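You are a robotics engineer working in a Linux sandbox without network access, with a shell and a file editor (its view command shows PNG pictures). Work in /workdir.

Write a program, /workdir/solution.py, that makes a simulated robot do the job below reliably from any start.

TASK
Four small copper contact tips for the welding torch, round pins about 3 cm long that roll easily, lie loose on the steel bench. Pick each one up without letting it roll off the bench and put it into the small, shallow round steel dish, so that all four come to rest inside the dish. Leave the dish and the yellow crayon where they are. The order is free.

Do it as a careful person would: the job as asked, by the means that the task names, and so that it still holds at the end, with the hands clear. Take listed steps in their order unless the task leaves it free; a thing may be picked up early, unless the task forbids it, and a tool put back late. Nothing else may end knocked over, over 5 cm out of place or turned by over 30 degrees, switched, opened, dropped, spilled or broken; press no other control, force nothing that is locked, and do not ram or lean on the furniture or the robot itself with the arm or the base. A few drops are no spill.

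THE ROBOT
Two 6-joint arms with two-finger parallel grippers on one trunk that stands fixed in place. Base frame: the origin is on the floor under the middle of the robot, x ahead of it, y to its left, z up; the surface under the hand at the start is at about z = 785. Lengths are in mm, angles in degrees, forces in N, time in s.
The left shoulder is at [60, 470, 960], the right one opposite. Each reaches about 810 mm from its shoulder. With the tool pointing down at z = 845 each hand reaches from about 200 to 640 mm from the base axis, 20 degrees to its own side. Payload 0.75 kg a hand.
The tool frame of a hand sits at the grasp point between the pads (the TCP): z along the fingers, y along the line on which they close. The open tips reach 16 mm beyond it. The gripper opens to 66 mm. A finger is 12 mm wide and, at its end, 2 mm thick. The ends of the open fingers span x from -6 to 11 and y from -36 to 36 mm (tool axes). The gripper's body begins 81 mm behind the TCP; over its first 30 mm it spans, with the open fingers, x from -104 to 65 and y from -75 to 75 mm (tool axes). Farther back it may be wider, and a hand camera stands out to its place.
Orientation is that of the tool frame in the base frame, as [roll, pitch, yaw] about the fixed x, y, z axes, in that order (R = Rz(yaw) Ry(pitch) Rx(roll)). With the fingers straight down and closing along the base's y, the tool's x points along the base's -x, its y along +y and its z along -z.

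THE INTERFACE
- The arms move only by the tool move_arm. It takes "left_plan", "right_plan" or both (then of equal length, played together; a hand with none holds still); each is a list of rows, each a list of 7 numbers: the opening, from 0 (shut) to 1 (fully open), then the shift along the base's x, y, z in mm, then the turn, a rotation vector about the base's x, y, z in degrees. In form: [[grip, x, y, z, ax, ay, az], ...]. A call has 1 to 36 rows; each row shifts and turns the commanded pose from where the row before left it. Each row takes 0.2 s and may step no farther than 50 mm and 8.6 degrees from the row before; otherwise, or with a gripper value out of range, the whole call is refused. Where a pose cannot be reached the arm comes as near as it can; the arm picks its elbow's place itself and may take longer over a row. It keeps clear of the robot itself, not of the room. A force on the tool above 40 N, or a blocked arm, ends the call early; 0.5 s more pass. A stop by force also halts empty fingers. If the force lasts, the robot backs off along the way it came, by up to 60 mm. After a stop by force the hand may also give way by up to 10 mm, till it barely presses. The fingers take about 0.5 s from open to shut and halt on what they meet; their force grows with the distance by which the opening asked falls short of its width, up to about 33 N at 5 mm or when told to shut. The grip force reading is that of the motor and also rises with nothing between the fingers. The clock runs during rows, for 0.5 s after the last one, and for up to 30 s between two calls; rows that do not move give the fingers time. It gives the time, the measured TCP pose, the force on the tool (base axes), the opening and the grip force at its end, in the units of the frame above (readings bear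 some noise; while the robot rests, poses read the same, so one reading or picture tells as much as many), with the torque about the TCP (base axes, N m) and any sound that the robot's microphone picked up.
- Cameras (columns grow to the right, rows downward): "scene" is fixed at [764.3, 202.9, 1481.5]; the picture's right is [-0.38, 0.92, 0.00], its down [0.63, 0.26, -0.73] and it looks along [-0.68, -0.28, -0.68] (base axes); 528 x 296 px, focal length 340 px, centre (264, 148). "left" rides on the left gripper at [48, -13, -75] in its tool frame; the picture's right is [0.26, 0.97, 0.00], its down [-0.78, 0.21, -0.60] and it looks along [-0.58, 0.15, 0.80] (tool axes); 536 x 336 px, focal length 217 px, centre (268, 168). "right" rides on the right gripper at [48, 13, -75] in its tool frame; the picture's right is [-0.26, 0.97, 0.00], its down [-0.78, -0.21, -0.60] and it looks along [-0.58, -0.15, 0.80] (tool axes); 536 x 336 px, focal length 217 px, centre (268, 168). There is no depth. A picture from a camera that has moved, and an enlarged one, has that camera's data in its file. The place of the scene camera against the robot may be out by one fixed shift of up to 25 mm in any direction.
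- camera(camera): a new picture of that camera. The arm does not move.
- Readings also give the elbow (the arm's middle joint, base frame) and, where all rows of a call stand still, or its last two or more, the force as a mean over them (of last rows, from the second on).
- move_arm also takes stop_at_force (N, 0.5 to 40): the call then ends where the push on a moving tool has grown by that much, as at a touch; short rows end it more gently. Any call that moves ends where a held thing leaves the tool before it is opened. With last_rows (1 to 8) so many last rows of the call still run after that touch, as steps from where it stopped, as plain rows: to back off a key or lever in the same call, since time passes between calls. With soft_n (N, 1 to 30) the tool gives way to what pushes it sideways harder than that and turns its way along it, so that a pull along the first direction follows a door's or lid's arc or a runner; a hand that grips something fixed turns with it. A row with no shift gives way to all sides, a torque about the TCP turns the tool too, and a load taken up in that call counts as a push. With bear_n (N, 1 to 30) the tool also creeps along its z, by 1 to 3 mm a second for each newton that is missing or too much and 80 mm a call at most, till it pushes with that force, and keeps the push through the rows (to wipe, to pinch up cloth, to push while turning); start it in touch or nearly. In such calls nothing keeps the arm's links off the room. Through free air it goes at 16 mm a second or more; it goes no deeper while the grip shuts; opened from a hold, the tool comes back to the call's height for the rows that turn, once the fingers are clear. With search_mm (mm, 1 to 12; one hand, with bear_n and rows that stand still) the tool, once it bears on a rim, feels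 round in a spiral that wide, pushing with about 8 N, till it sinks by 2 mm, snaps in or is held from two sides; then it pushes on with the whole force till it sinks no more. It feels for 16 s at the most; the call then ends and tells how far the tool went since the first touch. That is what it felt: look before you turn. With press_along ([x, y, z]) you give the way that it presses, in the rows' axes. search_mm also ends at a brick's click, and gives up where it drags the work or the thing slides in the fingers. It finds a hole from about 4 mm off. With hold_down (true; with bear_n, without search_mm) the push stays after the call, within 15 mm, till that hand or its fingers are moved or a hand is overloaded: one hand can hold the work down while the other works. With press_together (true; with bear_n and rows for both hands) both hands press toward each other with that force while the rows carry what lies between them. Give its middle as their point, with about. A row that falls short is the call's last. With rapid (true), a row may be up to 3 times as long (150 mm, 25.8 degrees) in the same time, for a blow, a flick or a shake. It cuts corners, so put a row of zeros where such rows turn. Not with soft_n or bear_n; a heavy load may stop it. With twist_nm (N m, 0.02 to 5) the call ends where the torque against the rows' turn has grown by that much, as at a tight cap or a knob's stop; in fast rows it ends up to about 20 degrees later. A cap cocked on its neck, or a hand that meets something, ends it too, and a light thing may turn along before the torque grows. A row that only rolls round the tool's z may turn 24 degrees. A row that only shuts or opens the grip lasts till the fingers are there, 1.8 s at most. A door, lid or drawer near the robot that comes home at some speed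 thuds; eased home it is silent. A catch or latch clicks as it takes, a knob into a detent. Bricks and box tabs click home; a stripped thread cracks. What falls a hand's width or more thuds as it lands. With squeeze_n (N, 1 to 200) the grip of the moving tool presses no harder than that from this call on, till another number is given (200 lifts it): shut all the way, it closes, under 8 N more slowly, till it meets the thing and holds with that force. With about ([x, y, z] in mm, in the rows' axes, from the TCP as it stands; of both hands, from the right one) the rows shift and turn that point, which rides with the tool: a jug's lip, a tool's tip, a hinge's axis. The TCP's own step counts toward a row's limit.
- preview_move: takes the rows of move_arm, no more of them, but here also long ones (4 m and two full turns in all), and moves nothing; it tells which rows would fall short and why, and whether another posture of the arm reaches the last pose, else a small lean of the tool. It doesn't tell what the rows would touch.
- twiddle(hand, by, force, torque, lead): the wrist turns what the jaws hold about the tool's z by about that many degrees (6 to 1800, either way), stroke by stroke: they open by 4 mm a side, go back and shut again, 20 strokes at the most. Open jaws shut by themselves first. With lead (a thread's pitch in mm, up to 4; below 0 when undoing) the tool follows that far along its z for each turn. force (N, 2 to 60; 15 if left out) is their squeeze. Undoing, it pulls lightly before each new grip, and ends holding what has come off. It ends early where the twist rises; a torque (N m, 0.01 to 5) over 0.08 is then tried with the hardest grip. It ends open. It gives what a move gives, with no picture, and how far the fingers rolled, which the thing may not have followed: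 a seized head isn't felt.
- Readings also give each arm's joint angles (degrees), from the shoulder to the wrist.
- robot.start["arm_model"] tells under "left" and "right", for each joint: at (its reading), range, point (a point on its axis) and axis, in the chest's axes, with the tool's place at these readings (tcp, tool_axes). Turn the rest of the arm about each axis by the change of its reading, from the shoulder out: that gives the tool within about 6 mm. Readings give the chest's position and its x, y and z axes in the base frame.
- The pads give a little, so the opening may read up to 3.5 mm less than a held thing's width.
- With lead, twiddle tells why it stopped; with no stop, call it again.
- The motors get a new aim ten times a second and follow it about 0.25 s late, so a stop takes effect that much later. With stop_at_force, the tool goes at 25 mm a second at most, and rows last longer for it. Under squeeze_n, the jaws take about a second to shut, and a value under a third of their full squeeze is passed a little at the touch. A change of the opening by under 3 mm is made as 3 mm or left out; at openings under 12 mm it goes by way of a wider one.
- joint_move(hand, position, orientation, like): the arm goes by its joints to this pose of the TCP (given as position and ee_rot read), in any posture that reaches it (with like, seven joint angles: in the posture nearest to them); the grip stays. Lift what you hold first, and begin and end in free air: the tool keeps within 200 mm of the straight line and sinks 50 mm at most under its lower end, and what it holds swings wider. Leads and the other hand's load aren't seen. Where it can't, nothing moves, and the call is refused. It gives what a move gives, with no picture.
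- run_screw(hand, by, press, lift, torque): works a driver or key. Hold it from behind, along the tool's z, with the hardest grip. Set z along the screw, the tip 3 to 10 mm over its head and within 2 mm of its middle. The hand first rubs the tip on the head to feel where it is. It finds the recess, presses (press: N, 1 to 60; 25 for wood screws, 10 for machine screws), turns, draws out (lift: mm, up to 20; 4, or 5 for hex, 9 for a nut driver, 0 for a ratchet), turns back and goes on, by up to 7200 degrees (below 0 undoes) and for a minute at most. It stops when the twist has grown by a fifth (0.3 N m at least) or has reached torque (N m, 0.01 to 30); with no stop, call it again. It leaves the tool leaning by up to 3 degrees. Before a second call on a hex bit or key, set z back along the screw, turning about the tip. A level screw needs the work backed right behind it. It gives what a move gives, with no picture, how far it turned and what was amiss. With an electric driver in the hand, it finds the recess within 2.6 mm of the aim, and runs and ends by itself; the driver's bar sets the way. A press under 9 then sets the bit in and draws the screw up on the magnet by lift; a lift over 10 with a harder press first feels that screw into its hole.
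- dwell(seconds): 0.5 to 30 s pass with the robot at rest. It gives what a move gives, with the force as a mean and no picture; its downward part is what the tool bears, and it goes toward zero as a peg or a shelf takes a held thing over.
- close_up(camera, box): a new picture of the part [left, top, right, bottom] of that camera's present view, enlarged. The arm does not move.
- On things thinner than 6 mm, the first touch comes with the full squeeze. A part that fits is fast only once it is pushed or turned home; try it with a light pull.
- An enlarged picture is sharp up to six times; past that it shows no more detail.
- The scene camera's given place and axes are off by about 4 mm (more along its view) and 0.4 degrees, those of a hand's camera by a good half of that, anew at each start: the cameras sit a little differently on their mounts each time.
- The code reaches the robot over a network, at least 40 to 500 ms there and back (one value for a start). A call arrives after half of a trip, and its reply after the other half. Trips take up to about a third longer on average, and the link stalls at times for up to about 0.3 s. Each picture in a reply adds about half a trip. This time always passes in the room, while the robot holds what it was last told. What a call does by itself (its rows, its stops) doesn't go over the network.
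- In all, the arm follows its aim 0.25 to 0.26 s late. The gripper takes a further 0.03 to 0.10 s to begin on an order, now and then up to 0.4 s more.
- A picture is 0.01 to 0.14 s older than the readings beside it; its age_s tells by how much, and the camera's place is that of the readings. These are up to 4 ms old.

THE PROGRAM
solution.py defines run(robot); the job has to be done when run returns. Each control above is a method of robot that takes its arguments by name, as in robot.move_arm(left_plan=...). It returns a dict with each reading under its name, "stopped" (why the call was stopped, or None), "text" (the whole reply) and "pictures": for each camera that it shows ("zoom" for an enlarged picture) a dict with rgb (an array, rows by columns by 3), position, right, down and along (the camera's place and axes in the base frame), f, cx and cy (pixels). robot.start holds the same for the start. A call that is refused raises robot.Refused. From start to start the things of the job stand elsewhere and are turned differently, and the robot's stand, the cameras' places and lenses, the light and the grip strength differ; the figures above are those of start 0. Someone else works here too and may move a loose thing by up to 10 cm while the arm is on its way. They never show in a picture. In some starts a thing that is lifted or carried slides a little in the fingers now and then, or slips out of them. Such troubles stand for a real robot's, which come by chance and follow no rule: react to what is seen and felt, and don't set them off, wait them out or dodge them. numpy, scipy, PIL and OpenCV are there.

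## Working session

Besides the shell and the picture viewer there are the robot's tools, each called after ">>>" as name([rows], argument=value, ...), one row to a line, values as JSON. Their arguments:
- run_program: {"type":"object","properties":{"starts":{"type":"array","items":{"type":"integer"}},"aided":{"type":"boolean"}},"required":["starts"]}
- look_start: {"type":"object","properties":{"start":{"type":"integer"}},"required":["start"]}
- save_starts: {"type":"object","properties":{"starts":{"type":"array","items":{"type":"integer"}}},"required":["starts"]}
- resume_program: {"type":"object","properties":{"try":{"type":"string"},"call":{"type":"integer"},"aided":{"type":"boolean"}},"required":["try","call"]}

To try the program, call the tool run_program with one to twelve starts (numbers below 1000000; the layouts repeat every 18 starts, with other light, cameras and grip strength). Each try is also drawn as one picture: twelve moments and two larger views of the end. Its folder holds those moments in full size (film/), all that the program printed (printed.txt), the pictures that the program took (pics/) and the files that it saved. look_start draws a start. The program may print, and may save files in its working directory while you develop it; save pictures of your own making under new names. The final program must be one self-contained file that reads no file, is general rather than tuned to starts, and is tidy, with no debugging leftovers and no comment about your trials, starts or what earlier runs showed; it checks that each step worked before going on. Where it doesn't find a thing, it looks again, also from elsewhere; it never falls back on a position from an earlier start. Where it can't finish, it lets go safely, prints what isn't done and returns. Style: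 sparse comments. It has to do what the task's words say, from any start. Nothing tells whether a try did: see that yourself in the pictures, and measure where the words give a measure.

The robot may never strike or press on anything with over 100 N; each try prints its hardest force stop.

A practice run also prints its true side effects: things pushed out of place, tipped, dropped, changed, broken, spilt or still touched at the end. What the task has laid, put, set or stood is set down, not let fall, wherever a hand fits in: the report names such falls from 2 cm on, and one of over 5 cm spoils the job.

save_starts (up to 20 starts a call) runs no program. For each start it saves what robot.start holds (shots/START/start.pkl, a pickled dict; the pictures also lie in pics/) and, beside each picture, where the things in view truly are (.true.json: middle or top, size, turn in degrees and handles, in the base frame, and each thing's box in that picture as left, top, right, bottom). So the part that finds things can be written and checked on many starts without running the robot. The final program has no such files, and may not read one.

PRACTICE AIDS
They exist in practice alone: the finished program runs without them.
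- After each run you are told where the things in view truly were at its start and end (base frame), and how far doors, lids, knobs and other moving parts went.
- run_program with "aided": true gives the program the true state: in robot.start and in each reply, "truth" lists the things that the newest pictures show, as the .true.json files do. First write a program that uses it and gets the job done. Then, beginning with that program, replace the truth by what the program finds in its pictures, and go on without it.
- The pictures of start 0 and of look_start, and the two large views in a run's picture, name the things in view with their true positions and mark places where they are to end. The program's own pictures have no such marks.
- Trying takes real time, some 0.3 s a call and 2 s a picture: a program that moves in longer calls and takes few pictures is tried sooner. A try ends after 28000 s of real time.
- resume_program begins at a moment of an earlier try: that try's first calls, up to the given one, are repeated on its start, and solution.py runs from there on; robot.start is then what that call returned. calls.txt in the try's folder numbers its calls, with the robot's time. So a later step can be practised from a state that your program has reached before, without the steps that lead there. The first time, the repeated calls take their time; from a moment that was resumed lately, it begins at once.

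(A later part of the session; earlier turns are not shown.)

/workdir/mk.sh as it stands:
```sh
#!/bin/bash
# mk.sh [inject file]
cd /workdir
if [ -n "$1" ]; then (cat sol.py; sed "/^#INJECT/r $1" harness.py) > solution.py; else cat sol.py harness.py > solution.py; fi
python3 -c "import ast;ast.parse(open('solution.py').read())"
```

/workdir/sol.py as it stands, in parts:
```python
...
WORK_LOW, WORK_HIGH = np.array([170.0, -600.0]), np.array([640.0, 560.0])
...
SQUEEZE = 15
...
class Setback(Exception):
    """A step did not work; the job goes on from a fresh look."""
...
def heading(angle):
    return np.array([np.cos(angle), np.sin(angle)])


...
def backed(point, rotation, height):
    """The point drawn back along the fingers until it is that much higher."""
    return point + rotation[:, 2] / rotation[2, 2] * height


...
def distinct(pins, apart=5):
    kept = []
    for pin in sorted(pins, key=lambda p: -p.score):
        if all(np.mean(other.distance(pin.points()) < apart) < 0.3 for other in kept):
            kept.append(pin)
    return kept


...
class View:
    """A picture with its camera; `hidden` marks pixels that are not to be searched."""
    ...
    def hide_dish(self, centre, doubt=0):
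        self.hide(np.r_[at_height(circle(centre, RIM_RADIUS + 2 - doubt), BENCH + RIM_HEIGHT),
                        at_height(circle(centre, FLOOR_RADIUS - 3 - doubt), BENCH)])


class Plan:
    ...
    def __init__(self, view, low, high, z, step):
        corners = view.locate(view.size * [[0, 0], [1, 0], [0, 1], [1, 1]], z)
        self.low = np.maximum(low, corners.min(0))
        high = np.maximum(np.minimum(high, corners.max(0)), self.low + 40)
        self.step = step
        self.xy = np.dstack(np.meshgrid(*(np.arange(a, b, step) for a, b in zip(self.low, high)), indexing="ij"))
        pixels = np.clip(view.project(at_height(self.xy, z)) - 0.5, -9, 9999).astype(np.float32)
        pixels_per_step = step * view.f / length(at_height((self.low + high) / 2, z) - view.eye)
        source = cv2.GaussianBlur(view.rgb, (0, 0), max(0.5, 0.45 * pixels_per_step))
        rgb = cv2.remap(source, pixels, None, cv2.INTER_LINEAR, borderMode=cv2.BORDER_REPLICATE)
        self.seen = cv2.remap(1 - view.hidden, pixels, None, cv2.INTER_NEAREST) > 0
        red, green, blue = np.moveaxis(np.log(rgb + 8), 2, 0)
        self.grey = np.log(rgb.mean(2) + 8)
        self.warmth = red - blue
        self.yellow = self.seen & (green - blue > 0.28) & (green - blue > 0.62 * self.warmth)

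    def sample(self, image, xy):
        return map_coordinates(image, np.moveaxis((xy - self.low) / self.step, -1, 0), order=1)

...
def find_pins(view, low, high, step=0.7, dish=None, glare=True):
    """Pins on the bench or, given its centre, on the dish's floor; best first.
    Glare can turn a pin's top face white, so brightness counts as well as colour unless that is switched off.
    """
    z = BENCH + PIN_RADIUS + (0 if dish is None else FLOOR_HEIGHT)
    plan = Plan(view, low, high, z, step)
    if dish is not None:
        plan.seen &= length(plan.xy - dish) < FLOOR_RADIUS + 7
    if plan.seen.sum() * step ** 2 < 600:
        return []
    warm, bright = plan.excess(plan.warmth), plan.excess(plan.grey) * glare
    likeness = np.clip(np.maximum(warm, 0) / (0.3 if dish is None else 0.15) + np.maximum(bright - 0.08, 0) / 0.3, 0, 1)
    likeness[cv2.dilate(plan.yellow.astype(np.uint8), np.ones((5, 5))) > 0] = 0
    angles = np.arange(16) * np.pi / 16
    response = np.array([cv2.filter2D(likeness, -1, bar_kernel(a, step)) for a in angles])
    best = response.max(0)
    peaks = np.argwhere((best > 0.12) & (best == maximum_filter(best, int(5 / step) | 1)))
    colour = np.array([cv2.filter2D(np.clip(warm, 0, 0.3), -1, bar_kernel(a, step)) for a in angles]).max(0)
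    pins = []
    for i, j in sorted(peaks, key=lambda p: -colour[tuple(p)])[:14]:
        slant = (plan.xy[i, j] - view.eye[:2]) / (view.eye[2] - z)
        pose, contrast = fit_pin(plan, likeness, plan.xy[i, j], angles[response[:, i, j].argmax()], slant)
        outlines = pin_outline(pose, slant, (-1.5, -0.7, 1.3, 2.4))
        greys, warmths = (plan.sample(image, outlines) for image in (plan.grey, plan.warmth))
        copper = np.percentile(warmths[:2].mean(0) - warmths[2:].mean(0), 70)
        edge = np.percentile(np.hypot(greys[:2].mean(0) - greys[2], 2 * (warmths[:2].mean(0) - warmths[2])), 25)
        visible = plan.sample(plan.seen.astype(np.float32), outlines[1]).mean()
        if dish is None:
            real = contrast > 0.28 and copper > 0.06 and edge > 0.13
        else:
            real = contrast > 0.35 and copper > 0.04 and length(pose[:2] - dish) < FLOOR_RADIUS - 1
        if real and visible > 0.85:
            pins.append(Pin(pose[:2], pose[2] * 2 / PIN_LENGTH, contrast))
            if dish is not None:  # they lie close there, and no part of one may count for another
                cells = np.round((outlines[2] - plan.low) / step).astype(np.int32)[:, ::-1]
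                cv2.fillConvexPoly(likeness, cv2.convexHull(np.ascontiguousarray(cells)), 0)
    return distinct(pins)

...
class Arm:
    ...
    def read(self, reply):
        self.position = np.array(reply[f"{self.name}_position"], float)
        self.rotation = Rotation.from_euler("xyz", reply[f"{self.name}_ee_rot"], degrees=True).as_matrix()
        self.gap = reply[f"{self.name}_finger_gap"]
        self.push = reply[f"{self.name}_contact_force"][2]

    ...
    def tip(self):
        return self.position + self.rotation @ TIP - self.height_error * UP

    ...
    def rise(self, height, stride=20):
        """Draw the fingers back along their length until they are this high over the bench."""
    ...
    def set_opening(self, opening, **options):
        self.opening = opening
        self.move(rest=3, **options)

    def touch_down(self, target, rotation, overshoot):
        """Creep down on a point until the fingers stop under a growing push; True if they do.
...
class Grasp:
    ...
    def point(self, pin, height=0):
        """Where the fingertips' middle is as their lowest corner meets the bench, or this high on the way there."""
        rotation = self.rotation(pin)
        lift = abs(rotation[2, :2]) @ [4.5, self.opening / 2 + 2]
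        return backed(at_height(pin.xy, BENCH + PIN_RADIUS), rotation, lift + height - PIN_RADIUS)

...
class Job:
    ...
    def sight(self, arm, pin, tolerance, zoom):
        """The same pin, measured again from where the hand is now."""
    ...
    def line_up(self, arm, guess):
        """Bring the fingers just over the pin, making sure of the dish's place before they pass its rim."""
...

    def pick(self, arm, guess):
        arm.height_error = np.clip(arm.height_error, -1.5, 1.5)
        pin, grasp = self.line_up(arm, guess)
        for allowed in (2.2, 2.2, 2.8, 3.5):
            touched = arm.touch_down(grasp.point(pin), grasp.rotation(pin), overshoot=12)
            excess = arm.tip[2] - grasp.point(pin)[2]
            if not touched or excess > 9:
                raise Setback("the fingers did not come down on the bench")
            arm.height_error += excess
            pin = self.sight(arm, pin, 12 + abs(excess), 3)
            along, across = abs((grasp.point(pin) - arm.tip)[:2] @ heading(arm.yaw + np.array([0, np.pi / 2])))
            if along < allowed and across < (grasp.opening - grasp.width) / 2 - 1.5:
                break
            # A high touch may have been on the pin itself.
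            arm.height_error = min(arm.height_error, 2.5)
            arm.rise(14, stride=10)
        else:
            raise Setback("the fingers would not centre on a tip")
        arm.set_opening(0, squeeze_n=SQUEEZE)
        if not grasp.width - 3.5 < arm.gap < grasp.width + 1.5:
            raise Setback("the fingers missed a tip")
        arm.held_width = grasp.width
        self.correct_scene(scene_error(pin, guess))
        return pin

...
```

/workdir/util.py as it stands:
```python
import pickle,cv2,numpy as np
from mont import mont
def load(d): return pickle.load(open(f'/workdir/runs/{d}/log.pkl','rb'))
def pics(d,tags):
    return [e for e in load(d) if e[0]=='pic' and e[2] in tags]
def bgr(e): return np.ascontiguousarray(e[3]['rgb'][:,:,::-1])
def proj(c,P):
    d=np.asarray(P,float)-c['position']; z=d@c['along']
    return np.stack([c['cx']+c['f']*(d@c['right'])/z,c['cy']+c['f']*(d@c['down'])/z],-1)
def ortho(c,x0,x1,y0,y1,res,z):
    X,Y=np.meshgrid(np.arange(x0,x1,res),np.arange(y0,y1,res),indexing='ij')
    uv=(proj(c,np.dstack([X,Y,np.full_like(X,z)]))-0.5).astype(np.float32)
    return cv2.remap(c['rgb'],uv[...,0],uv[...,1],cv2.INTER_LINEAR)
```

View /tmp/m.png

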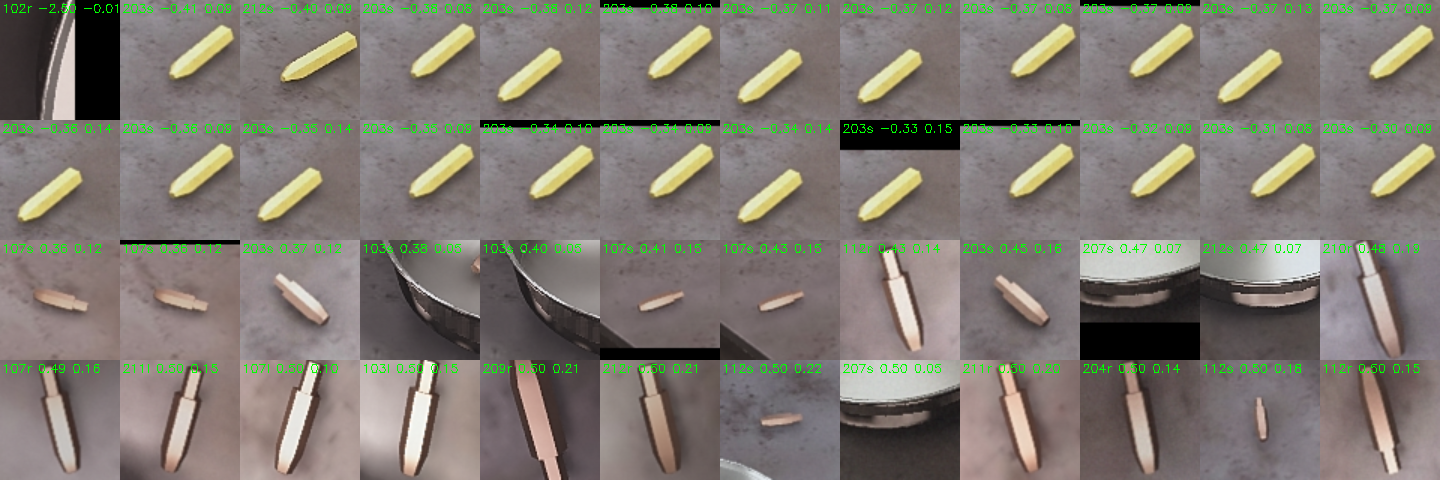

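```bash
cd /workdir && grep -B62 -m1 "would not centre" runs/015_start203/dbg.txt | grep -v -E "pic|find_pins|> sight|= touch" | cut -c1-120 | tail -42
```

```text
    r 96.7 1 [2.  0.9 0. ] -> [305.3, -155.0, 805.6] [179.8, -0.2, -98.3] F 2.4 g 24.6  
    r 97.5 1 [ 0.7 -0.4 -1.5] -> [306.1, -154.6, 805.4] [179.9, -0.1, -98.2] F 4.0 g 24.6  
    r 98.3 1 [ 0.  -0.7 -1.5] -> [306.6, -153.9, 804.7] [-180.0, 0.1, -98.2] F 5.1 g 24.6  
    r 99.1 1 [-0.4 -1.3 -1.5] -> [307.7, -153.4, 804.6] [-179.8, 0.3, -98.3] F 5.3 g 24.6  
    r 99.8 1 [-1.2 -1.7 -1.5] -> [306.8, -155.7, 802.3] [-179.9, 0.2, -98.4] F 4.8 g 24.6  
    r 100.6 1 [-0.5  0.2 -1.5] -> [306.0, -156.7, 800.9] [180.0, 0.0, -98.4] F 3.4 g 24.6  
    r 101.4 1 [ 0.1  1.  -1.5] -> [306.1, -156.7, 800.8] [180.0, 0.0, -98.4] F 9.4 g 24.6  
    r 102.2 1 [ 0.   0.  -1.5] -> [306.3, -156.7, 800.8] [180.0, -0.1, -98.4] F 9.5 g 24.3  
    = sight Pin([ 305.6 -158.4] 82 s0.79)
    OFFSET [ 3.6 -1. ] h 0.2 herr -0.2
   r 103.5 3 [-0.   0.  27.8] -> [301.6, -162.5, 809.3] [178.8, -2.1, -98.4] F -8.9 g 24.6  
   r 104.2 1 [-0.   0.   5.4] -> [302.2, -161.6, 814.8] [178.8, -2.1, -98.4] F -8.6 g 24.6  
   > touch_down
    r 105.0 1 [  3.1   3.2 -11.1] -> [307.8, -154.2, 815.4] [-179.9, 0.1, -98.4] F 1.7 g 24.6  
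    r 105.8 1 [-1.4 -0.6 -3. ] -> [308.2, -153.8, 813.7] [-179.5, 0.7, -98.4] F 2.1 g 24.6  
    r 106.6 1 [-1.7 -0.9 -3. ] -> [307.5, -154.2, 813.2] [-179.6, 0.6, -98.4] F 2.6 g 24.6  
    r 107.3 1 [-1.1 -0.6 -3. ] -> [306.5, -153.9, 812.1] [-179.7, 0.5, -98.4] F 5.7 g 24.6  
    r 108.1 1 [ 0.  0. -3.] -> [306.0, -154.6, 808.5] [-179.8, 0.4, -98.4] F 6.1 g 24.6  
    r 108.9 1 [ 0.1 -0.3 -3. ] -> [305.3, -155.3, 804.7] [180.0, 0.0, -98.3] F 4.2 g 24.6  
    r 109.7 1 [ 0.6  0.3 -1.5] -> [304.8, -155.7, 802.9] [179.9, -0.2, -98.3] F 4.5 g 24.6  
    r 110.5 1 [ 1.   0.6 -1.5] -> [304.8, -156.1, 800.9] [179.9, -0.3, -98.3] F 4.7 g 24.6  
    r 111.2 1 [ 1.   0.9 -1.5] -> [305.2, -156.1, 800.8] [179.9, -0.3, -98.4] F 10.2 g 24.0  
    r 112.0 1 [ 0.   0.  -1.5] -> [305.4, -156.2, 801.0] [179.7, -0.2, -98.3] F 13.7 g 23.5  
    r 112.8 1 [0.  0.  1.7] -> [305.5, -156.2, 801.0] [179.7, -0.2, -98.4] F 10.9 g 23.5  
    = sight Pin([ 305.8 -158.7] 81 s0.80)
    OFFSET [ 3. -2.] h -0.2 herr 0.0
   r 114.1 3 [ 0.1  0.1 28.2] -> [302.9, -158.7, 812.8] [178.8, -1.6, -97.9] F -9.0 g 24.6  
   > touch_down
    r 114.9 1 [  2.7   2.7 -11.5] -> [307.6, -152.8, 813.0] [179.9, 0.3, -98.3] F 1.1 g 24.6  
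    r 115.7 1 [-1.1 -2.  -3. ] -> [309.1, -150.8, 812.9] [-179.8, 0.9, -98.3] F 2.9 g 24.6  
    r 116.5 1 [-2.3 -3.2 -3. ] -> [307.6, -155.2, 809.0] [-179.5, 0.4, -98.8] F 3.3 g 24.6  
    r 117.3 1 [-1.1 -0.1 -3. ] -> [307.0, -154.7, 808.0] [-179.4, 0.5, -98.8] F 3.9 g 24.6  
    r 118.1 1 [-0.6 -0.5 -1.5] -> [306.3, -155.7, 806.6] [-179.6, 0.2, -98.7] F 3.7 g 24.6  
    r 118.9 1 [-0.   0.3 -1.5] -> [304.8, -155.6, 804.6] [179.9, 0.1, -98.7] F 3.4 g 24.6  
    r 119.7 1 [ 1.2  0.3 -1.5] -> [305.3, -156.6, 802.8] [179.8, -0.1, -98.7] F 3.9 g 24.6  
    r 120.4 1 [ 0.8  1.1 -1.5] -> [304.7, -157.3, 801.1] [179.7, -0.3, -98.7] F 3.8 g 24.6  
    r 121.2 1 [ 1.3  1.6 -1.5] -> [305.2, -157.1, 801.0] [179.7, -0.5, -98.8] F 8.8 g 24.0  
    r 122.0 1 [ 0.   0.  -1.5] -> [305.8, -156.9, 801.0] [179.7, -0.5, -98.9] F 13.0 g 23.5  
    r 122.8 1 [0.  0.  1.8] -> [305.8, -156.9, 801.0] [179.7, -0.6, -99.0] F 10.2 g 23.8  
    = sight Pin([ 305.7 -158.8] 82 s0.80)
    OFFSET [ 4.1 -1.9] h 0.0 herr 0.0
   r 124.1 3 [ 0.1  0.1 28. ] -> [304.1, -158.8, 812.8] [178.9, -2.0, -98.8] F -9.6 g 24.6  
```

```bash
cd /workdir && python3 - <<'E'
s=open('sol.py').read()
def rep(a,b,n=1):
    global s
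    assert s.count(a)==n,(a,s.count(a))
    s=s.replace(a,b)
rep("        self.warmth = red - blue\n","        self.warmth, self.redness = red - blue, red - green\n")
rep("    warm, bright = plan.excess(plan.warmth), plan.excess(plan.grey) * glare\n","    warm, red, bright = plan.excess(plan.warmth), plan.excess(plan.redness), plan.excess(plan.grey) * glare\n")
rep("""            real = contrast > 0.28 and copper > 0.06 and edge > 0.13
""","""            yellowish = plan.sample(red - 0.2 * warm, outlines[:2]).mean() < 0
            real = contrast > 0.28 and copper > 0.06 and edge > 0.13 and not yellowish
""")
a=s.index("    def pick("); b=s.index("        arm.set_opening(0, squeeze_n=SQUEEZE)")
s=s[:a]+'''    def pick(self, arm, guess):
        arm.height_error = np.clip(arm.height_error, -1.5, 1.5)
        pin, grasp = self.line_up(arm, guess)
        drift = np.zeros(3)
        for allowed in (2.2, 2.2, 2.8, 3.5, 4.5):
            aim, rotation = grasp.point(pin) - 0.6 * drift, grasp.rotation(pin)
            touched = arm.touch_down(aim, rotation, overshoot=12)
            excess = arm.tip[2] - aim[2]
            if not touched or excess > 9:
                raise Setback("the fingers did not come down on the bench")
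            drift = np.clip(arm.tip - backed(aim, rotation, excess), -4, 4)
            arm.height_error += excess
            pin = self.sight(arm, pin, 12 + abs(excess), 3)
            along, across = abs((grasp.point(pin) - arm.tip)[:2] @ heading(arm.yaw + np.array([0, np.pi / 2])))
            if along < allowed and across < (grasp.opening - grasp.width) / 2 - 1.5:
                break
            # A high touch may have been on the pin itself.
            arm.height_error = min(arm.height_error, 2.5)
            arm.rise(14, stride=10)
        else:
            raise Setback("the fingers would not centre on a tip")
'''+s[b:]
open('sol.py','w').write(s)
E
cat > tsurvey.py <<'E'
from tsight import *
from multiprocessing import Pool
import re
def one(d):
    L=load(d); out=[]; dish=None
    for i,e in enumerate(L):
        if e[0]=='pic': last=e
        if e[0]=='call' and e[1]=='find_dish' and e[2][-2]=='survey' and e[3]!='None': dish=np.array(e[3].strip('[]').split(),float)
        if e[0]=='call' and e[1]=='survey': break
        if e[0]=='call' and e[1]=='find_pins' and last[5]['box'][2]-last[5]['box'][0]>160 and 'Pin' in e[3]:
            v=View(last[3]); v.hide_dish(dish); out+=find_pins(v,WORK_LOW,WORK_HIGH)
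    return d,[round(p.score,2) for p in distinct(out)]
if __name__=='__main__':
    ds=[d.split('/')[1] for p in sys.argv[1:] for d in sorted(glob.glob('runs/'+p))]
    for r in Pool(2).map(one,ds): print(r[0][-3:],r[1],end='; ')
E
python3 tsurvey.py '012*' '015*' '014*'; ./mk.sh
```

```text
101 [np.float64(0.8), np.float64(0.79), np.float64(0.75), np.float64(0.69)]; 102 [np.float64(0.8), np.float64(0.8), np.float64(0.78), np.float64(0.74)]; 103 [np.float64(0.78), np.float64(0.76), np.float64(0.65), np.float64(0.61)]; 104 [np.float64(0.84), np.float64(0.77), np.float64(0.73), np.float64(0.65)]; 105 [np.float64(0.78), np.float64(0.77), np.float64(0.62), np.float64(0.6)]; 106 [np.float64(0.75), np.float64(0.71), np.float64(0.69), np.float64(0.69)]; 107 [np.float64(0.6), np.float64(0.55), np.float64(0.43)]; 108 [np.float64(0.8), np.float64(0.79), np.float64(0.74), np.float64(0.66)]; 109 [np.float64(0.79), np.float64(0.76), np.float64(0.71), np.float64(0.64)]; 110 [np.float64(0.76), np.float64(0.7), np.float64(0.69), np.float64(0.68)]; 111 [np.float64(0.76), np.float64(0.73), np.float64(0.68), np.float64(0.63)]; 112 [np.float64(0.67), np.float64(0.61), np.float64(0.61), np.float64(0.52)]; 201 [np.float64(0.77), np.float64(0.75), np.float64(0.69), np.float64(0.66)]; 202 [np.float64(0.72), np.float64(0.67), np.float64(0.62), np.float64(0.6)]; 203 [np.float64(0.74), np.float64(0.67), np.float64(0.61), np.float64(0.56)]; 204 [np.float64(0.78), np.float64(0.77), np.float64(0.72), np.float64(0.67)]; 205 [np.float64(0.83), np.float64(0.82), np.float64(0.81), np.float64(0.8)]; 206 [np.float64(0.81), np.float64(0.71), np.float64(0.71), np.float64(0.6)]; 207 [np.float64(0.75), np.float64(0.72), np.float64(0.71), np.float64(0.63)]; 208 [np.float64(0.8), np.float64(0.76), np.float64(0.59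), np.float64(0.57)]; 209 [np.float64(0.85), np.float64(0.84), np.float64(0.8), np.float64(0.69)]; 210 [np.float64(0.8), np.float64(0.76), np.float64(0.75), np.float64(0.66)]; 211 [np.float64(0.74), np.float64(0.67), np.float64(0.66), np.float64(0.46)]; 212 [np.float64(0.81), np.float64(0.81), np.float64(0.68), np.float64(0.6)]; 113 [np.float64(0.81), np.float64(0.78), np.float64(0.71), np.float64(0.64)]; 114 [np.float64(0.74), np.float64(0.72), np.float64(0.67), np.float64(0.67)]; 115 [np.float64(0.74), np.float64(0.74), np.float64(0.72), np.float64(0.65)]; 116 [np.float64(0.75), np.float64(0.74), np.float64(0.69), np.float64(0.63)]; 117 [np.float64(0.73), np.float64(0.73), np.float64(0.63), np.float64(0.51)]; 118 [np.float64(0.72), np.float64(0.71), np.float64(0.7), np.float64(0.69)]; 119 [np.float64(0.72), np.float64(0.66), np.float64(0.65), np.float64(0.53)]; 120 [np.float64(0.77), np.float64(0.76), np.float64(0.75), np.float64(0.69)]; 
```

>>> run_program(starts=[203,212,301,302,303,304,305,306,307,308,309,310])

```text
start 203: the program ran to its end; ended at 191 s after 204 calls; force stops 0; side effects: none; picture: runs/016_start203/film.png
truly, at the start (base frame, mm): contact tip middle [448.0, 138.0, 788.0], turned 81.0 degrees; tip dish middle [382.0, 1.0, 806.0], turned 87.0 degrees; contact tip middle [391.0, 131.0, 788.0], turned -3.0 degrees; contact tip middle [447.0, -166.0, 788.0], turned -4.0 degrees; contact tip middle [306.0, -155.0, 788.0], turned 82.0 degrees; fillet base plate middle [570.0, -150.0, 787.0], turned -90.0 degrees; angle bracket middle [587.0, -150.0, 804.0], turned -90.0 degrees; channel offcut middle [610.0, -21.0, 810.0], turned -90.0 degrees; yellow marking crayon middle [395.0, 290.0, 790.0], turned -90.0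 degrees; channel offcut middle [610.0, 56.0, 810.0], turned -92.0 degrees; near frame rail middle [745.0, -108.0, 869.0], turned -90.0 degrees
truly, at the end (base frame, mm): contact tip middle [388.0, 19.0, 802.0], turned 123.0 degrees; tip dish middle [382.0, 1.0, 806.0], turned 88.0 degrees; contact tip middle [404.0, -18.0, 802.0], turned -59.0 degrees; contact tip middle [380.0, -27.0, 802.0], turned 47.0 degrees; contact tip middle [364.0, 5.0, 802.0], turned 58.0 degrees; yellow marking crayon middle [395.0, 290.0, 790.0], turned -90.0 degrees
truly, parts that move: near clamp arm turns from 0 (shut) to 85 (open) degrees: 1.3 at the start, 1.3 to 1.3 on the way, 1.3 at the end; near clamp handle turns from 0 (shut) to 60 (open) degrees: -0 at the start, -0 to -0 on the way, -0 at the end
All four contact tips are in the dish.

start 212: the program ran to its end; ended at 247 s after 251 calls; force stops 0; side effects: none; picture: runs/016_start212/film.png
truly, at the start (base frame, mm): contact tip middle [263.0, 118.0, 788.0], turned -109.0 degrees; tip dish middle [330.0, -40.0, 806.0], turned 163.0 degrees; contact tip middle [407.0, 143.0, 788.0], turned -135.0 degrees; contact tip middle [471.0, -121.0, 788.0], turned 99.0 degrees; contact tip middle [458.0, -180.0, 788.0], turned 169.0 degrees; angle bracket middle [587.0, -100.0, 804.0], turned -90.0 degrees; fillet base plate middle [570.0, -100.0, 787.0], turned -90.0 degrees; channel offcut middle [610.0, 29.0, 810.0], turned -90.0 degrees; yellow marking crayon middle [395.0, 340.0, 790.0], turned -90.0 degrees; channel offcut middle [610.0, 106.0, 810.0], turned -92.0 degrees
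truly, at the end (base frame, mm): contact tip middle [337.0, -67.0, 802.0], turned -63.0 degrees; tip dish middle [329.0, -39.0, 806.0], turned 162.0 degrees; contact tip middle [309.0, -50.0, 802.0], turned 114.0 degrees; contact tip middle [338.0, -34.0, 802.0], turned 58.0 degrees; contact tip middle [323.0, -7.0, 802.0], turned -118.0 degrees; yellow marking crayon middle [395.0, 340.0, 790.0], turned -90.0 degrees; butt joint plate middle [564.0, 340.0, 787.0], turned -90.0 degrees
truly, parts that move: near clamp arm turns from 0 (shut) to 85 (open) degrees: 1.3 at the start, 1.3 to 1.3 on the way, 1.3 at the end; near clamp handle turns from 0 (shut) to 60 (open) degrees: -0 at the start, -0 to -0 on the way, -0 at the end; first ram pusher slides from 0 (shut) to 25 (open) mm: 21.7 at the start, 21.7 to 21.7 on the way, 21.7 at the end
All four contact tips are in the dish.

start 301: the program ran to its end; ended at 302 s after 242 calls; force stops 0; side effects: none; picture: runs/016_start301/film.png
truly, at the start (base frame, mm): contact tip middle [494.0, 142.0, 788.0], turned 6.0 degrees; tip dish middle [402.0, 14.0, 806.0], turned 81.0 degrees; contact tip middle [287.0, 108.0, 788.0], turned 43.0 degrees; contact tip middle [313.0, -112.0, 788.0], turned -119.0 degrees; contact tip middle [448.0, -170.0, 788.0], turned 66.0 degrees; yellow marking crayon middle [395.0, 340.0, 790.0], turned -90.0 degrees; fillet base plate middle [570.0, -100.0, 787.0], turned -90.0 degrees; angle bracket middle [587.0, -100.0, 804.0], turned -90.0 degrees; channel offcut middle [610.0, 106.0, 810.0], turned -92.0 degrees; channel offcut middle [610.0, 29.0, 810.0], turned -90.0 degrees; butt joint plate middle [564.0, 340.0, 787.0], turned -90.0 degrees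; butt joint plate middle [616.0, 340.0, 787.0], turned -90.0 degrees
truly, at the end (base frame, mm): contact tip middle [409.0, 31.0, 802.0], turned -58.0 degrees; tip dish middle [402.0, 14.0, 806.0], turned 81.0 degrees; contact tip middle [378.0, 17.0, 802.0], turned -58.0 degrees; contact tip middle [400.0, -4.0, 802.0], turned -125.0 degrees; contact tip middle [423.0, 7.0, 802.0], turned 53.0 degrees; yellow marking crayon middle [395.0, 340.0, 790.0], turned -90.0 degrees; butt joint plate middle [564.0, 340.0, 787.0], turned -90.0 degrees
truly, parts that move: near clamp arm turns from 0 (shut) to 85 (open) degrees: 1.3 at the start, 1.3 to 1.3 on the way, 1.3 at the end; near clamp handle turns from 0 (shut) to 60 (open) degrees: -0 at the start, -0 to -0 on the way, -0 at the end
All four contact tips are in the dish.

start 302: the program ran to its end; ended at 247 s after 219 calls; force stops 0; side effects: none; picture: runs/016_start302/film.png
truly, at the start (base frame, mm): contact tip middle [263.0, 118.0, 788.0], turned -109.0 degrees; tip dish middle [330.0, -40.0, 806.0], turned 163.0 degrees; contact tip middle [407.0, 143.0, 788.0], turned -135.0 degrees; contact tip middle [471.0, -121.0, 788.0], turned 99.0 degrees; contact tip middle [458.0, -180.0, 788.0], turned 169.0 degrees; angle bracket middle [587.0, -100.0, 804.0], turned -90.0 degrees; fillet base plate middle [570.0, -100.0, 787.0], turned -90.0 degrees; channel offcut middle [610.0, 29.0, 810.0], turned -90.0 degrees; yellow marking crayon middle [395.0, 340.0, 790.0], turned -90.0 degrees; channel offcut middle [610.0, 106.0, 810.0], turned -92.0 degrees
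truly, at the end (base frame, mm): contact tip middle [303.0, -54.0, 802.0], turned -73.0 degrees; tip dish middle [329.0, -39.0, 806.0], turned 163.0 degrees; contact tip middle [318.0, -20.0, 802.0], turned 118.0 degrees; contact tip middle [346.0, -41.0, 802.0], turned 57.0 degrees; contact tip middle [324.0, -46.0, 802.0], turned -121.0 degrees
truly, parts that move: near clamp arm turns from 0 (shut) to 85 (open) degrees: 1.3 at the start, 1.3 to 1.3 on the way, 1.3 at the end; near clamp handle turns from 0 (shut) to 60 (open) degrees: -0 at the start, -0 to -0 on the way, -0 at the end; first ram pusher slides from 0 (shut) to 25 (open) mm: 21.7 at the start, 21.7 to 21.7 on the way, 21.7 at the end
All four contact tips are in the dish.

start 303: the program ran to its end; ended at 228 s after 248 calls; force stops 0; side effects: none; picture: runs/016_start303/film.png
truly, at the start (base frame, mm): contact tip middle [368.0, 240.0, 788.0], turned -175.0 degrees; tip dish middle [409.0, -38.0, 806.0], turned -76.0 degrees; contact tip middle [322.0, 187.0, 788.0], turned 145.0 degrees; contact tip middle [500.0, -160.0, 788.0], turned 138.0 degrees; contact tip middle [430.0, -250.0, 788.0], turned 128.0 degrees; yellow marking crayon middle [445.0, 290.0, 790.0], turned -90.0 degrees; butt joint plate middle [614.0, 290.0, 787.0], turned -90.0 degrees; channel offcut middle [660.0, 56.0, 810.0], turned -92.0 degrees; fillet base plate middle [620.0, -150.0, 787.0], turned -90.0 degrees; angle bracket middle [637.0, -150.0, 804.0], turned -90.0 degrees
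truly, at the end (base frame, mm): contact tip middle [415.0, -15.0, 802.0], turned 127.0 degrees; tip dish middle [408.0, -38.0, 806.0], turned -76.0 degrees; contact tip middle [387.0, -35.0, 802.0], turned -56.0 degrees; contact tip middle [420.0, -65.0, 802.0], turned -148.0 degrees; contact tip middle [426.0, -41.0, 802.0], turned -131.0 degrees; yellow marking crayon middle [445.0, 290.0, 790.0], turned -90.0 degrees
truly, parts that move: near clamp arm turns from 0 (shut) to 85 (open) degrees: 1.3 at the start, 1.3 to 1.3 on the way, 1.3 at the end; near clamp handle turns from 0 (shut) to 60 (open) degrees: -0 at the start, -0 to -0 on the way, -0 at the end
Setback: a tip slipped from the fingers
All four contact tips are in the dish.

start 304: the program ran to its end; ended at 218 s after 225 calls; force stops 0; side effects: none; picture: runs/016_start304/film.png
truly, at the start (base frame, mm): contact tip middle [363.0, 135.0, 788.0], turned 120.0 degrees; tip dish middle [317.0, -18.0, 806.0], turned -37.0 degrees; contact tip middle [271.0, 300.0, 788.0], turned 17.0 degrees; contact tip middle [324.0, -153.0, 788.0], turned 58.0 degrees; contact tip middle [328.0, -316.0, 788.0], turned -146.0 degrees; yellow marking crayon middle [395.0, 290.0, 790.0], turned -90.0 degrees; fillet base plate middle [570.0, -150.0, 787.0], turned -90.0 degrees; angle bracket middle [587.0, -150.0, 804.0], turned -90.0 degrees; channel offcut middle [610.0, -21.0, 810.0], turned -90.0 degrees; channel offcut middle [610.0, 56.0, 810.0], turned -92.0 degrees
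truly, at the end (base frame, mm): contact tip middle [330.0, -2.0, 802.0], turned 120.0 degrees; tip dish middle [317.0, -18.0, 806.0], turned -37.0 degrees; contact tip middle [300.0, 0.0, 802.0], turned -64.0 degrees; contact tip middle [341.0, -41.0, 802.0], turned 53.0 degrees; contact tip middle [308.0, -40.0, 802.0], turned -124.0 degrees; yellow marking crayon middle [395.0, 290.0, 790.0], turned -90.0 degrees
truly, parts that move: near clamp arm turns from 0 (shut) to 85 (open) degrees: 1.3 at the start, 1.3 to 1.3 on the way, 1.3 at the end
All four contact tips are in the dish.

start 305: the program ran to its end; ended at 256 s after 195 calls; force stops 0; side effects: none; picture: runs/016_start305/film.png
truly, at the start (base frame, mm): contact tip middle [437.0, 19.0, 788.0], turned 22.0 degrees; tip dish middle [308.0, -17.0, 806.0], turned -146.0 degrees; contact tip middle [266.0, 143.0, 788.0], turned 165.0 degrees; contact tip middle [325.0, -208.0, 788.0], turned 114.0 degrees; contact tip middle [338.0, -430.0, 788.0], turned 43.0 degrees; yellow marking crayon middle [395.0, 240.0, 790.0], turned -90.0 degrees; channel offcut middle [610.0, 6.0, 810.0], turned -92.0 degrees; channel offcut middle [610.0, -71.0, 810.0], turned -90.0 degrees; butt joint plate middle [564.0, 240.0, 787.0], turned -90.0 degrees
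truly, at the end (base frame, mm): contact tip middle [323.0, -42.0, 802.0], turned -61.0 degrees; tip dish middle [308.0, -17.0, 806.0], turned -146.0 degrees; contact tip middle [290.0, -25.0, 802.0], turned 117.0 degrees; contact tip middle [306.0, 6.0, 802.0], turned -116.0 degrees; contact tip middle [327.0, -14.0, 802.0], turned 57.0 degrees; yellow marking crayon middle [395.0, 240.0, 790.0], turned -90.0 degrees
All four contact tips are in the dish.

start 306: the program ran to its end; ended at 240 s after 255 calls; force stops 0; side effects: none; picture: runs/016_start306/film.png
truly, at the start (base frame, mm): contact tip middle [382.0, 192.0, 788.0], turned 84.0 degrees; tip dish middle [292.0, -8.0, 806.0], turned -3.0 degrees; contact tip middle [377.0, 136.0, 788.0], turned -167.0 degrees; contact tip middle [314.0, -174.0, 788.0], turned -167.0 degrees; contact tip middle [330.0, -272.0, 788.0], turned -63.0 degrees; yellow marking crayon middle [395.0, 290.0, 790.0], turned -90.0 degrees; fillet base plate middle [570.0, -150.0, 787.0], turned -90.0 degrees; angle bracket middle [587.0, -150.0, 804.0], turned -90.0 degrees
truly, at the end (base frame, mm): contact tip middle [322.0, -7.0, 802.0], turned 119.0 degrees; tip dish middle [292.0, -8.0, 806.0], turned -3.0 degrees; contact tip middle [303.0, -24.0, 802.0], turned 117.0 degrees; contact tip middle [289.0, 9.0, 802.0], turned -118.0 degrees; contact tip middle [268.0, -25.0, 802.0], turned 62.0 degrees; yellow marking crayon middle [395.0, 290.0, 790.0], turned -90.0 degrees
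Setback: a tip slipped from the fingers
All four contact tips are in the dish.

start 307: the program ran to its end; ended at 244 s after 203 calls; force stops 0; side effects: none; picture: runs/016_start307/film.png
truly, at the start (base frame, mm): contact tip middle [319.0, 283.0, 788.0], turned -66.0 degrees; tip dish middle [349.0, 35.0, 806.0], turned 102.0 degrees; contact tip middle [453.0, 168.0, 788.0], turned 37.0 degrees; contact tip middle [356.0, -131.0, 788.0], turned 169.0 degrees; contact tip middle [416.0, -302.0, 788.0], turned -113.0 degrees; angle bracket middle [587.0, -100.0, 804.0], turned -90.0 degrees; fillet base plate middle [570.0, -100.0, 787.0], turned -90.0 degrees; channel offcut middle [610.0, 29.0, 810.0], turned -90.0 degrees; yellow marking crayon middle [395.0, 340.0, 790.0], turned -90.0 degrees; channel offcut middle [610.0, 106.0, 810.0], turned -92.0 degrees; near frame rail middle [745.0, -58.0, 869.0], turned -90.0 degrees
truly, at the end (base frame, mm): contact tip middle [366.0, 33.0, 802.0], turned -57.0 degrees; tip dish middle [349.0, 35.0, 806.0], turned 102.0 degrees; contact tip middle [339.0, 54.0, 802.0], turned -59.0 degrees; contact tip middle [353.0, 16.0, 802.0], turned -120.0 degrees; contact tip middle [330.0, 22.0, 802.0], turned -118.0 degrees
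truly, parts that move: near clamp arm turns from 0 (shut) to 85 (open) degrees: 1.3 at the start, 1.3 to 1.3 on the way, 1.3 at the end; near clamp handle turns from 0 (shut) to 60 (open) degrees: -0 at the start, -0 to -0 on the way, -0 at the end
All four contact tips are in the dish.

start 308: the program ran to its end; ended at 287 s after 216 calls; force stops 0; side effects: none; picture: runs/016_start308/film.png
truly, at the start (base frame, mm): contact tip middle [458.0, 193.0, 788.0], turned -58.0 degrees; tip dish middle [349.0, -71.0, 806.0], turned 133.0 degrees; contact tip middle [414.0, 203.0, 788.0], turned 130.0 degrees; contact tip middle [494.0, -143.0, 788.0], turned 153.0 degrees; contact tip middle [301.0, -373.0, 788.0], turned 58.0 degrees; yellow marking crayon middle [395.0, 290.0, 790.0], turned -90.0 degrees; angle bracket middle [587.0, -150.0, 804.0], turned -90.0 degrees; fillet base plate middle [570.0, -150.0, 787.0], turned -90.0 degrees; channel offcut middle [610.0, -21.0, 810.0], turned -90.0 degrees; channel offcut middle [610.0, 56.0, 810.0], turned -92.0 degrees
truly, at the end (base frame, mm): contact tip middle [333.0, -79.0, 802.0], turned -60.0 degrees; tip dish middle [347.0, -66.0, 806.0], turned 135.0 degrees; contact tip middle [366.0, -90.0, 802.0], turned 123.0 degrees; contact tip middle [372.0, -57.0, 802.0], turned -142.0 degrees; contact tip middle [350.0, -37.0, 802.0], turned 59.0 degrees; yellow marking crayon middle [395.0, 290.0, 790.0], turned -90.0 degrees
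truly, parts that move: near clamp arm turns from 0 (shut) to 85 (open) degrees: 1.3 at the start, 1.3 to 1.3 on the way, 1.3 at the end; near clamp handle turns from 0 (shut) to 60 (open) degrees: -0 at the start, -0 to -0 on the way, -0 at the end
All four contact tips are in the dish.

start 309: the program ran to its end; ended at 287 s after 224 calls; force stops 0; side effects: none; picture: runs/016_start309/film.png
truly, at the start (base frame, mm): contact tip middle [361.0, 175.0, 788.0], turned -66.0 degrees; tip dish middle [344.0, 47.0, 806.0], turned -165.0 degrees; contact tip middle [417.0, 168.0, 788.0], turned 8.0 degrees; contact tip middle [363.0, -90.0, 788.0], turned -51.0 degrees; contact tip middle [335.0, -234.0, 788.0], turned 9.0 degrees; angle bracket middle [587.0, -100.0, 804.0], turned -90.0 degrees; fillet base plate middle [570.0, -100.0, 787.0], turned -90.0 degrees; channel offcut middle [610.0, 29.0, 810.0], turned -90.0 degrees; yellow marking crayon middle [395.0, 340.0, 790.0], turned -90.0 degrees; channel offcut middle [610.0, 106.0, 810.0], turned -92.0 degrees
truly, at the end (base frame, mm): contact tip middle [358.0, 66.0, 802.0], turned -54.0 degrees; tip dish middle [344.0, 46.0, 806.0], turned -165.0 degrees; contact tip middle [328.0, 66.0, 802.0], turned -56.0 degrees; contact tip middle [360.0, 27.0, 802.0], turned 52.0 degrees; contact tip middle [329.0, 28.0, 802.0], turned 57.0 degrees; yellow marking crayon middle [395.0, 340.0, 790.0], turned -90.0 degrees
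All four contact tips are in the dish.

start 310: the program ran to its end; ended at 217 s after 204 calls; force stops 0; side effects: none; picture: runs/016_start310/film.png
truly, at the start (base frame, mm): contact tip middle [373.0, 163.0, 788.0], turned -117.0 degrees; tip dish middle [449.0, 24.0, 806.0], turned 142.0 degrees; contact tip middle [406.0, 312.0, 788.0], turned 158.0 degrees; contact tip middle [479.0, -111.0, 788.0], turned -30.0 degrees; contact tip middle [337.0, -133.0, 788.0], turned -170.0 degrees; yellow marking crayon middle [445.0, 340.0, 790.0], turned -90.0 degrees; fillet base plate middle [620.0, -100.0, 787.0], turned -90.0 degrees; angle bracket middle [637.0, -100.0, 804.0], turned -90.0 degrees
truly, at the end (base frame, mm): contact tip middle [458.0, 46.0, 802.0], turned 137.0 degrees; tip dish middle [448.0, 23.0, 806.0], turned 142.0 degrees; contact tip middle [435.0, 5.0, 804.0], turned 132.0 degrees; contact tip middle [452.0, 1.0, 802.0], turned 49.0 degrees; contact tip middle [432.0, 32.0, 802.0], turned -130.0 degrees; yellow marking crayon middle [445.0, 340.0, 790.0], turned -90.0 degrees
truly, parts that move: near clamp arm turns from 0 (shut) to 85 (open) degrees: 1.3 at the start, 1.3 to 1.3 on the way, 1.3 at the end; near clamp handle turns from 0 (shut) to 60 (open) degrees: -0 at the start, -0 to -0 on the way, -0 at the end
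All four contact tips are in the dish.
```

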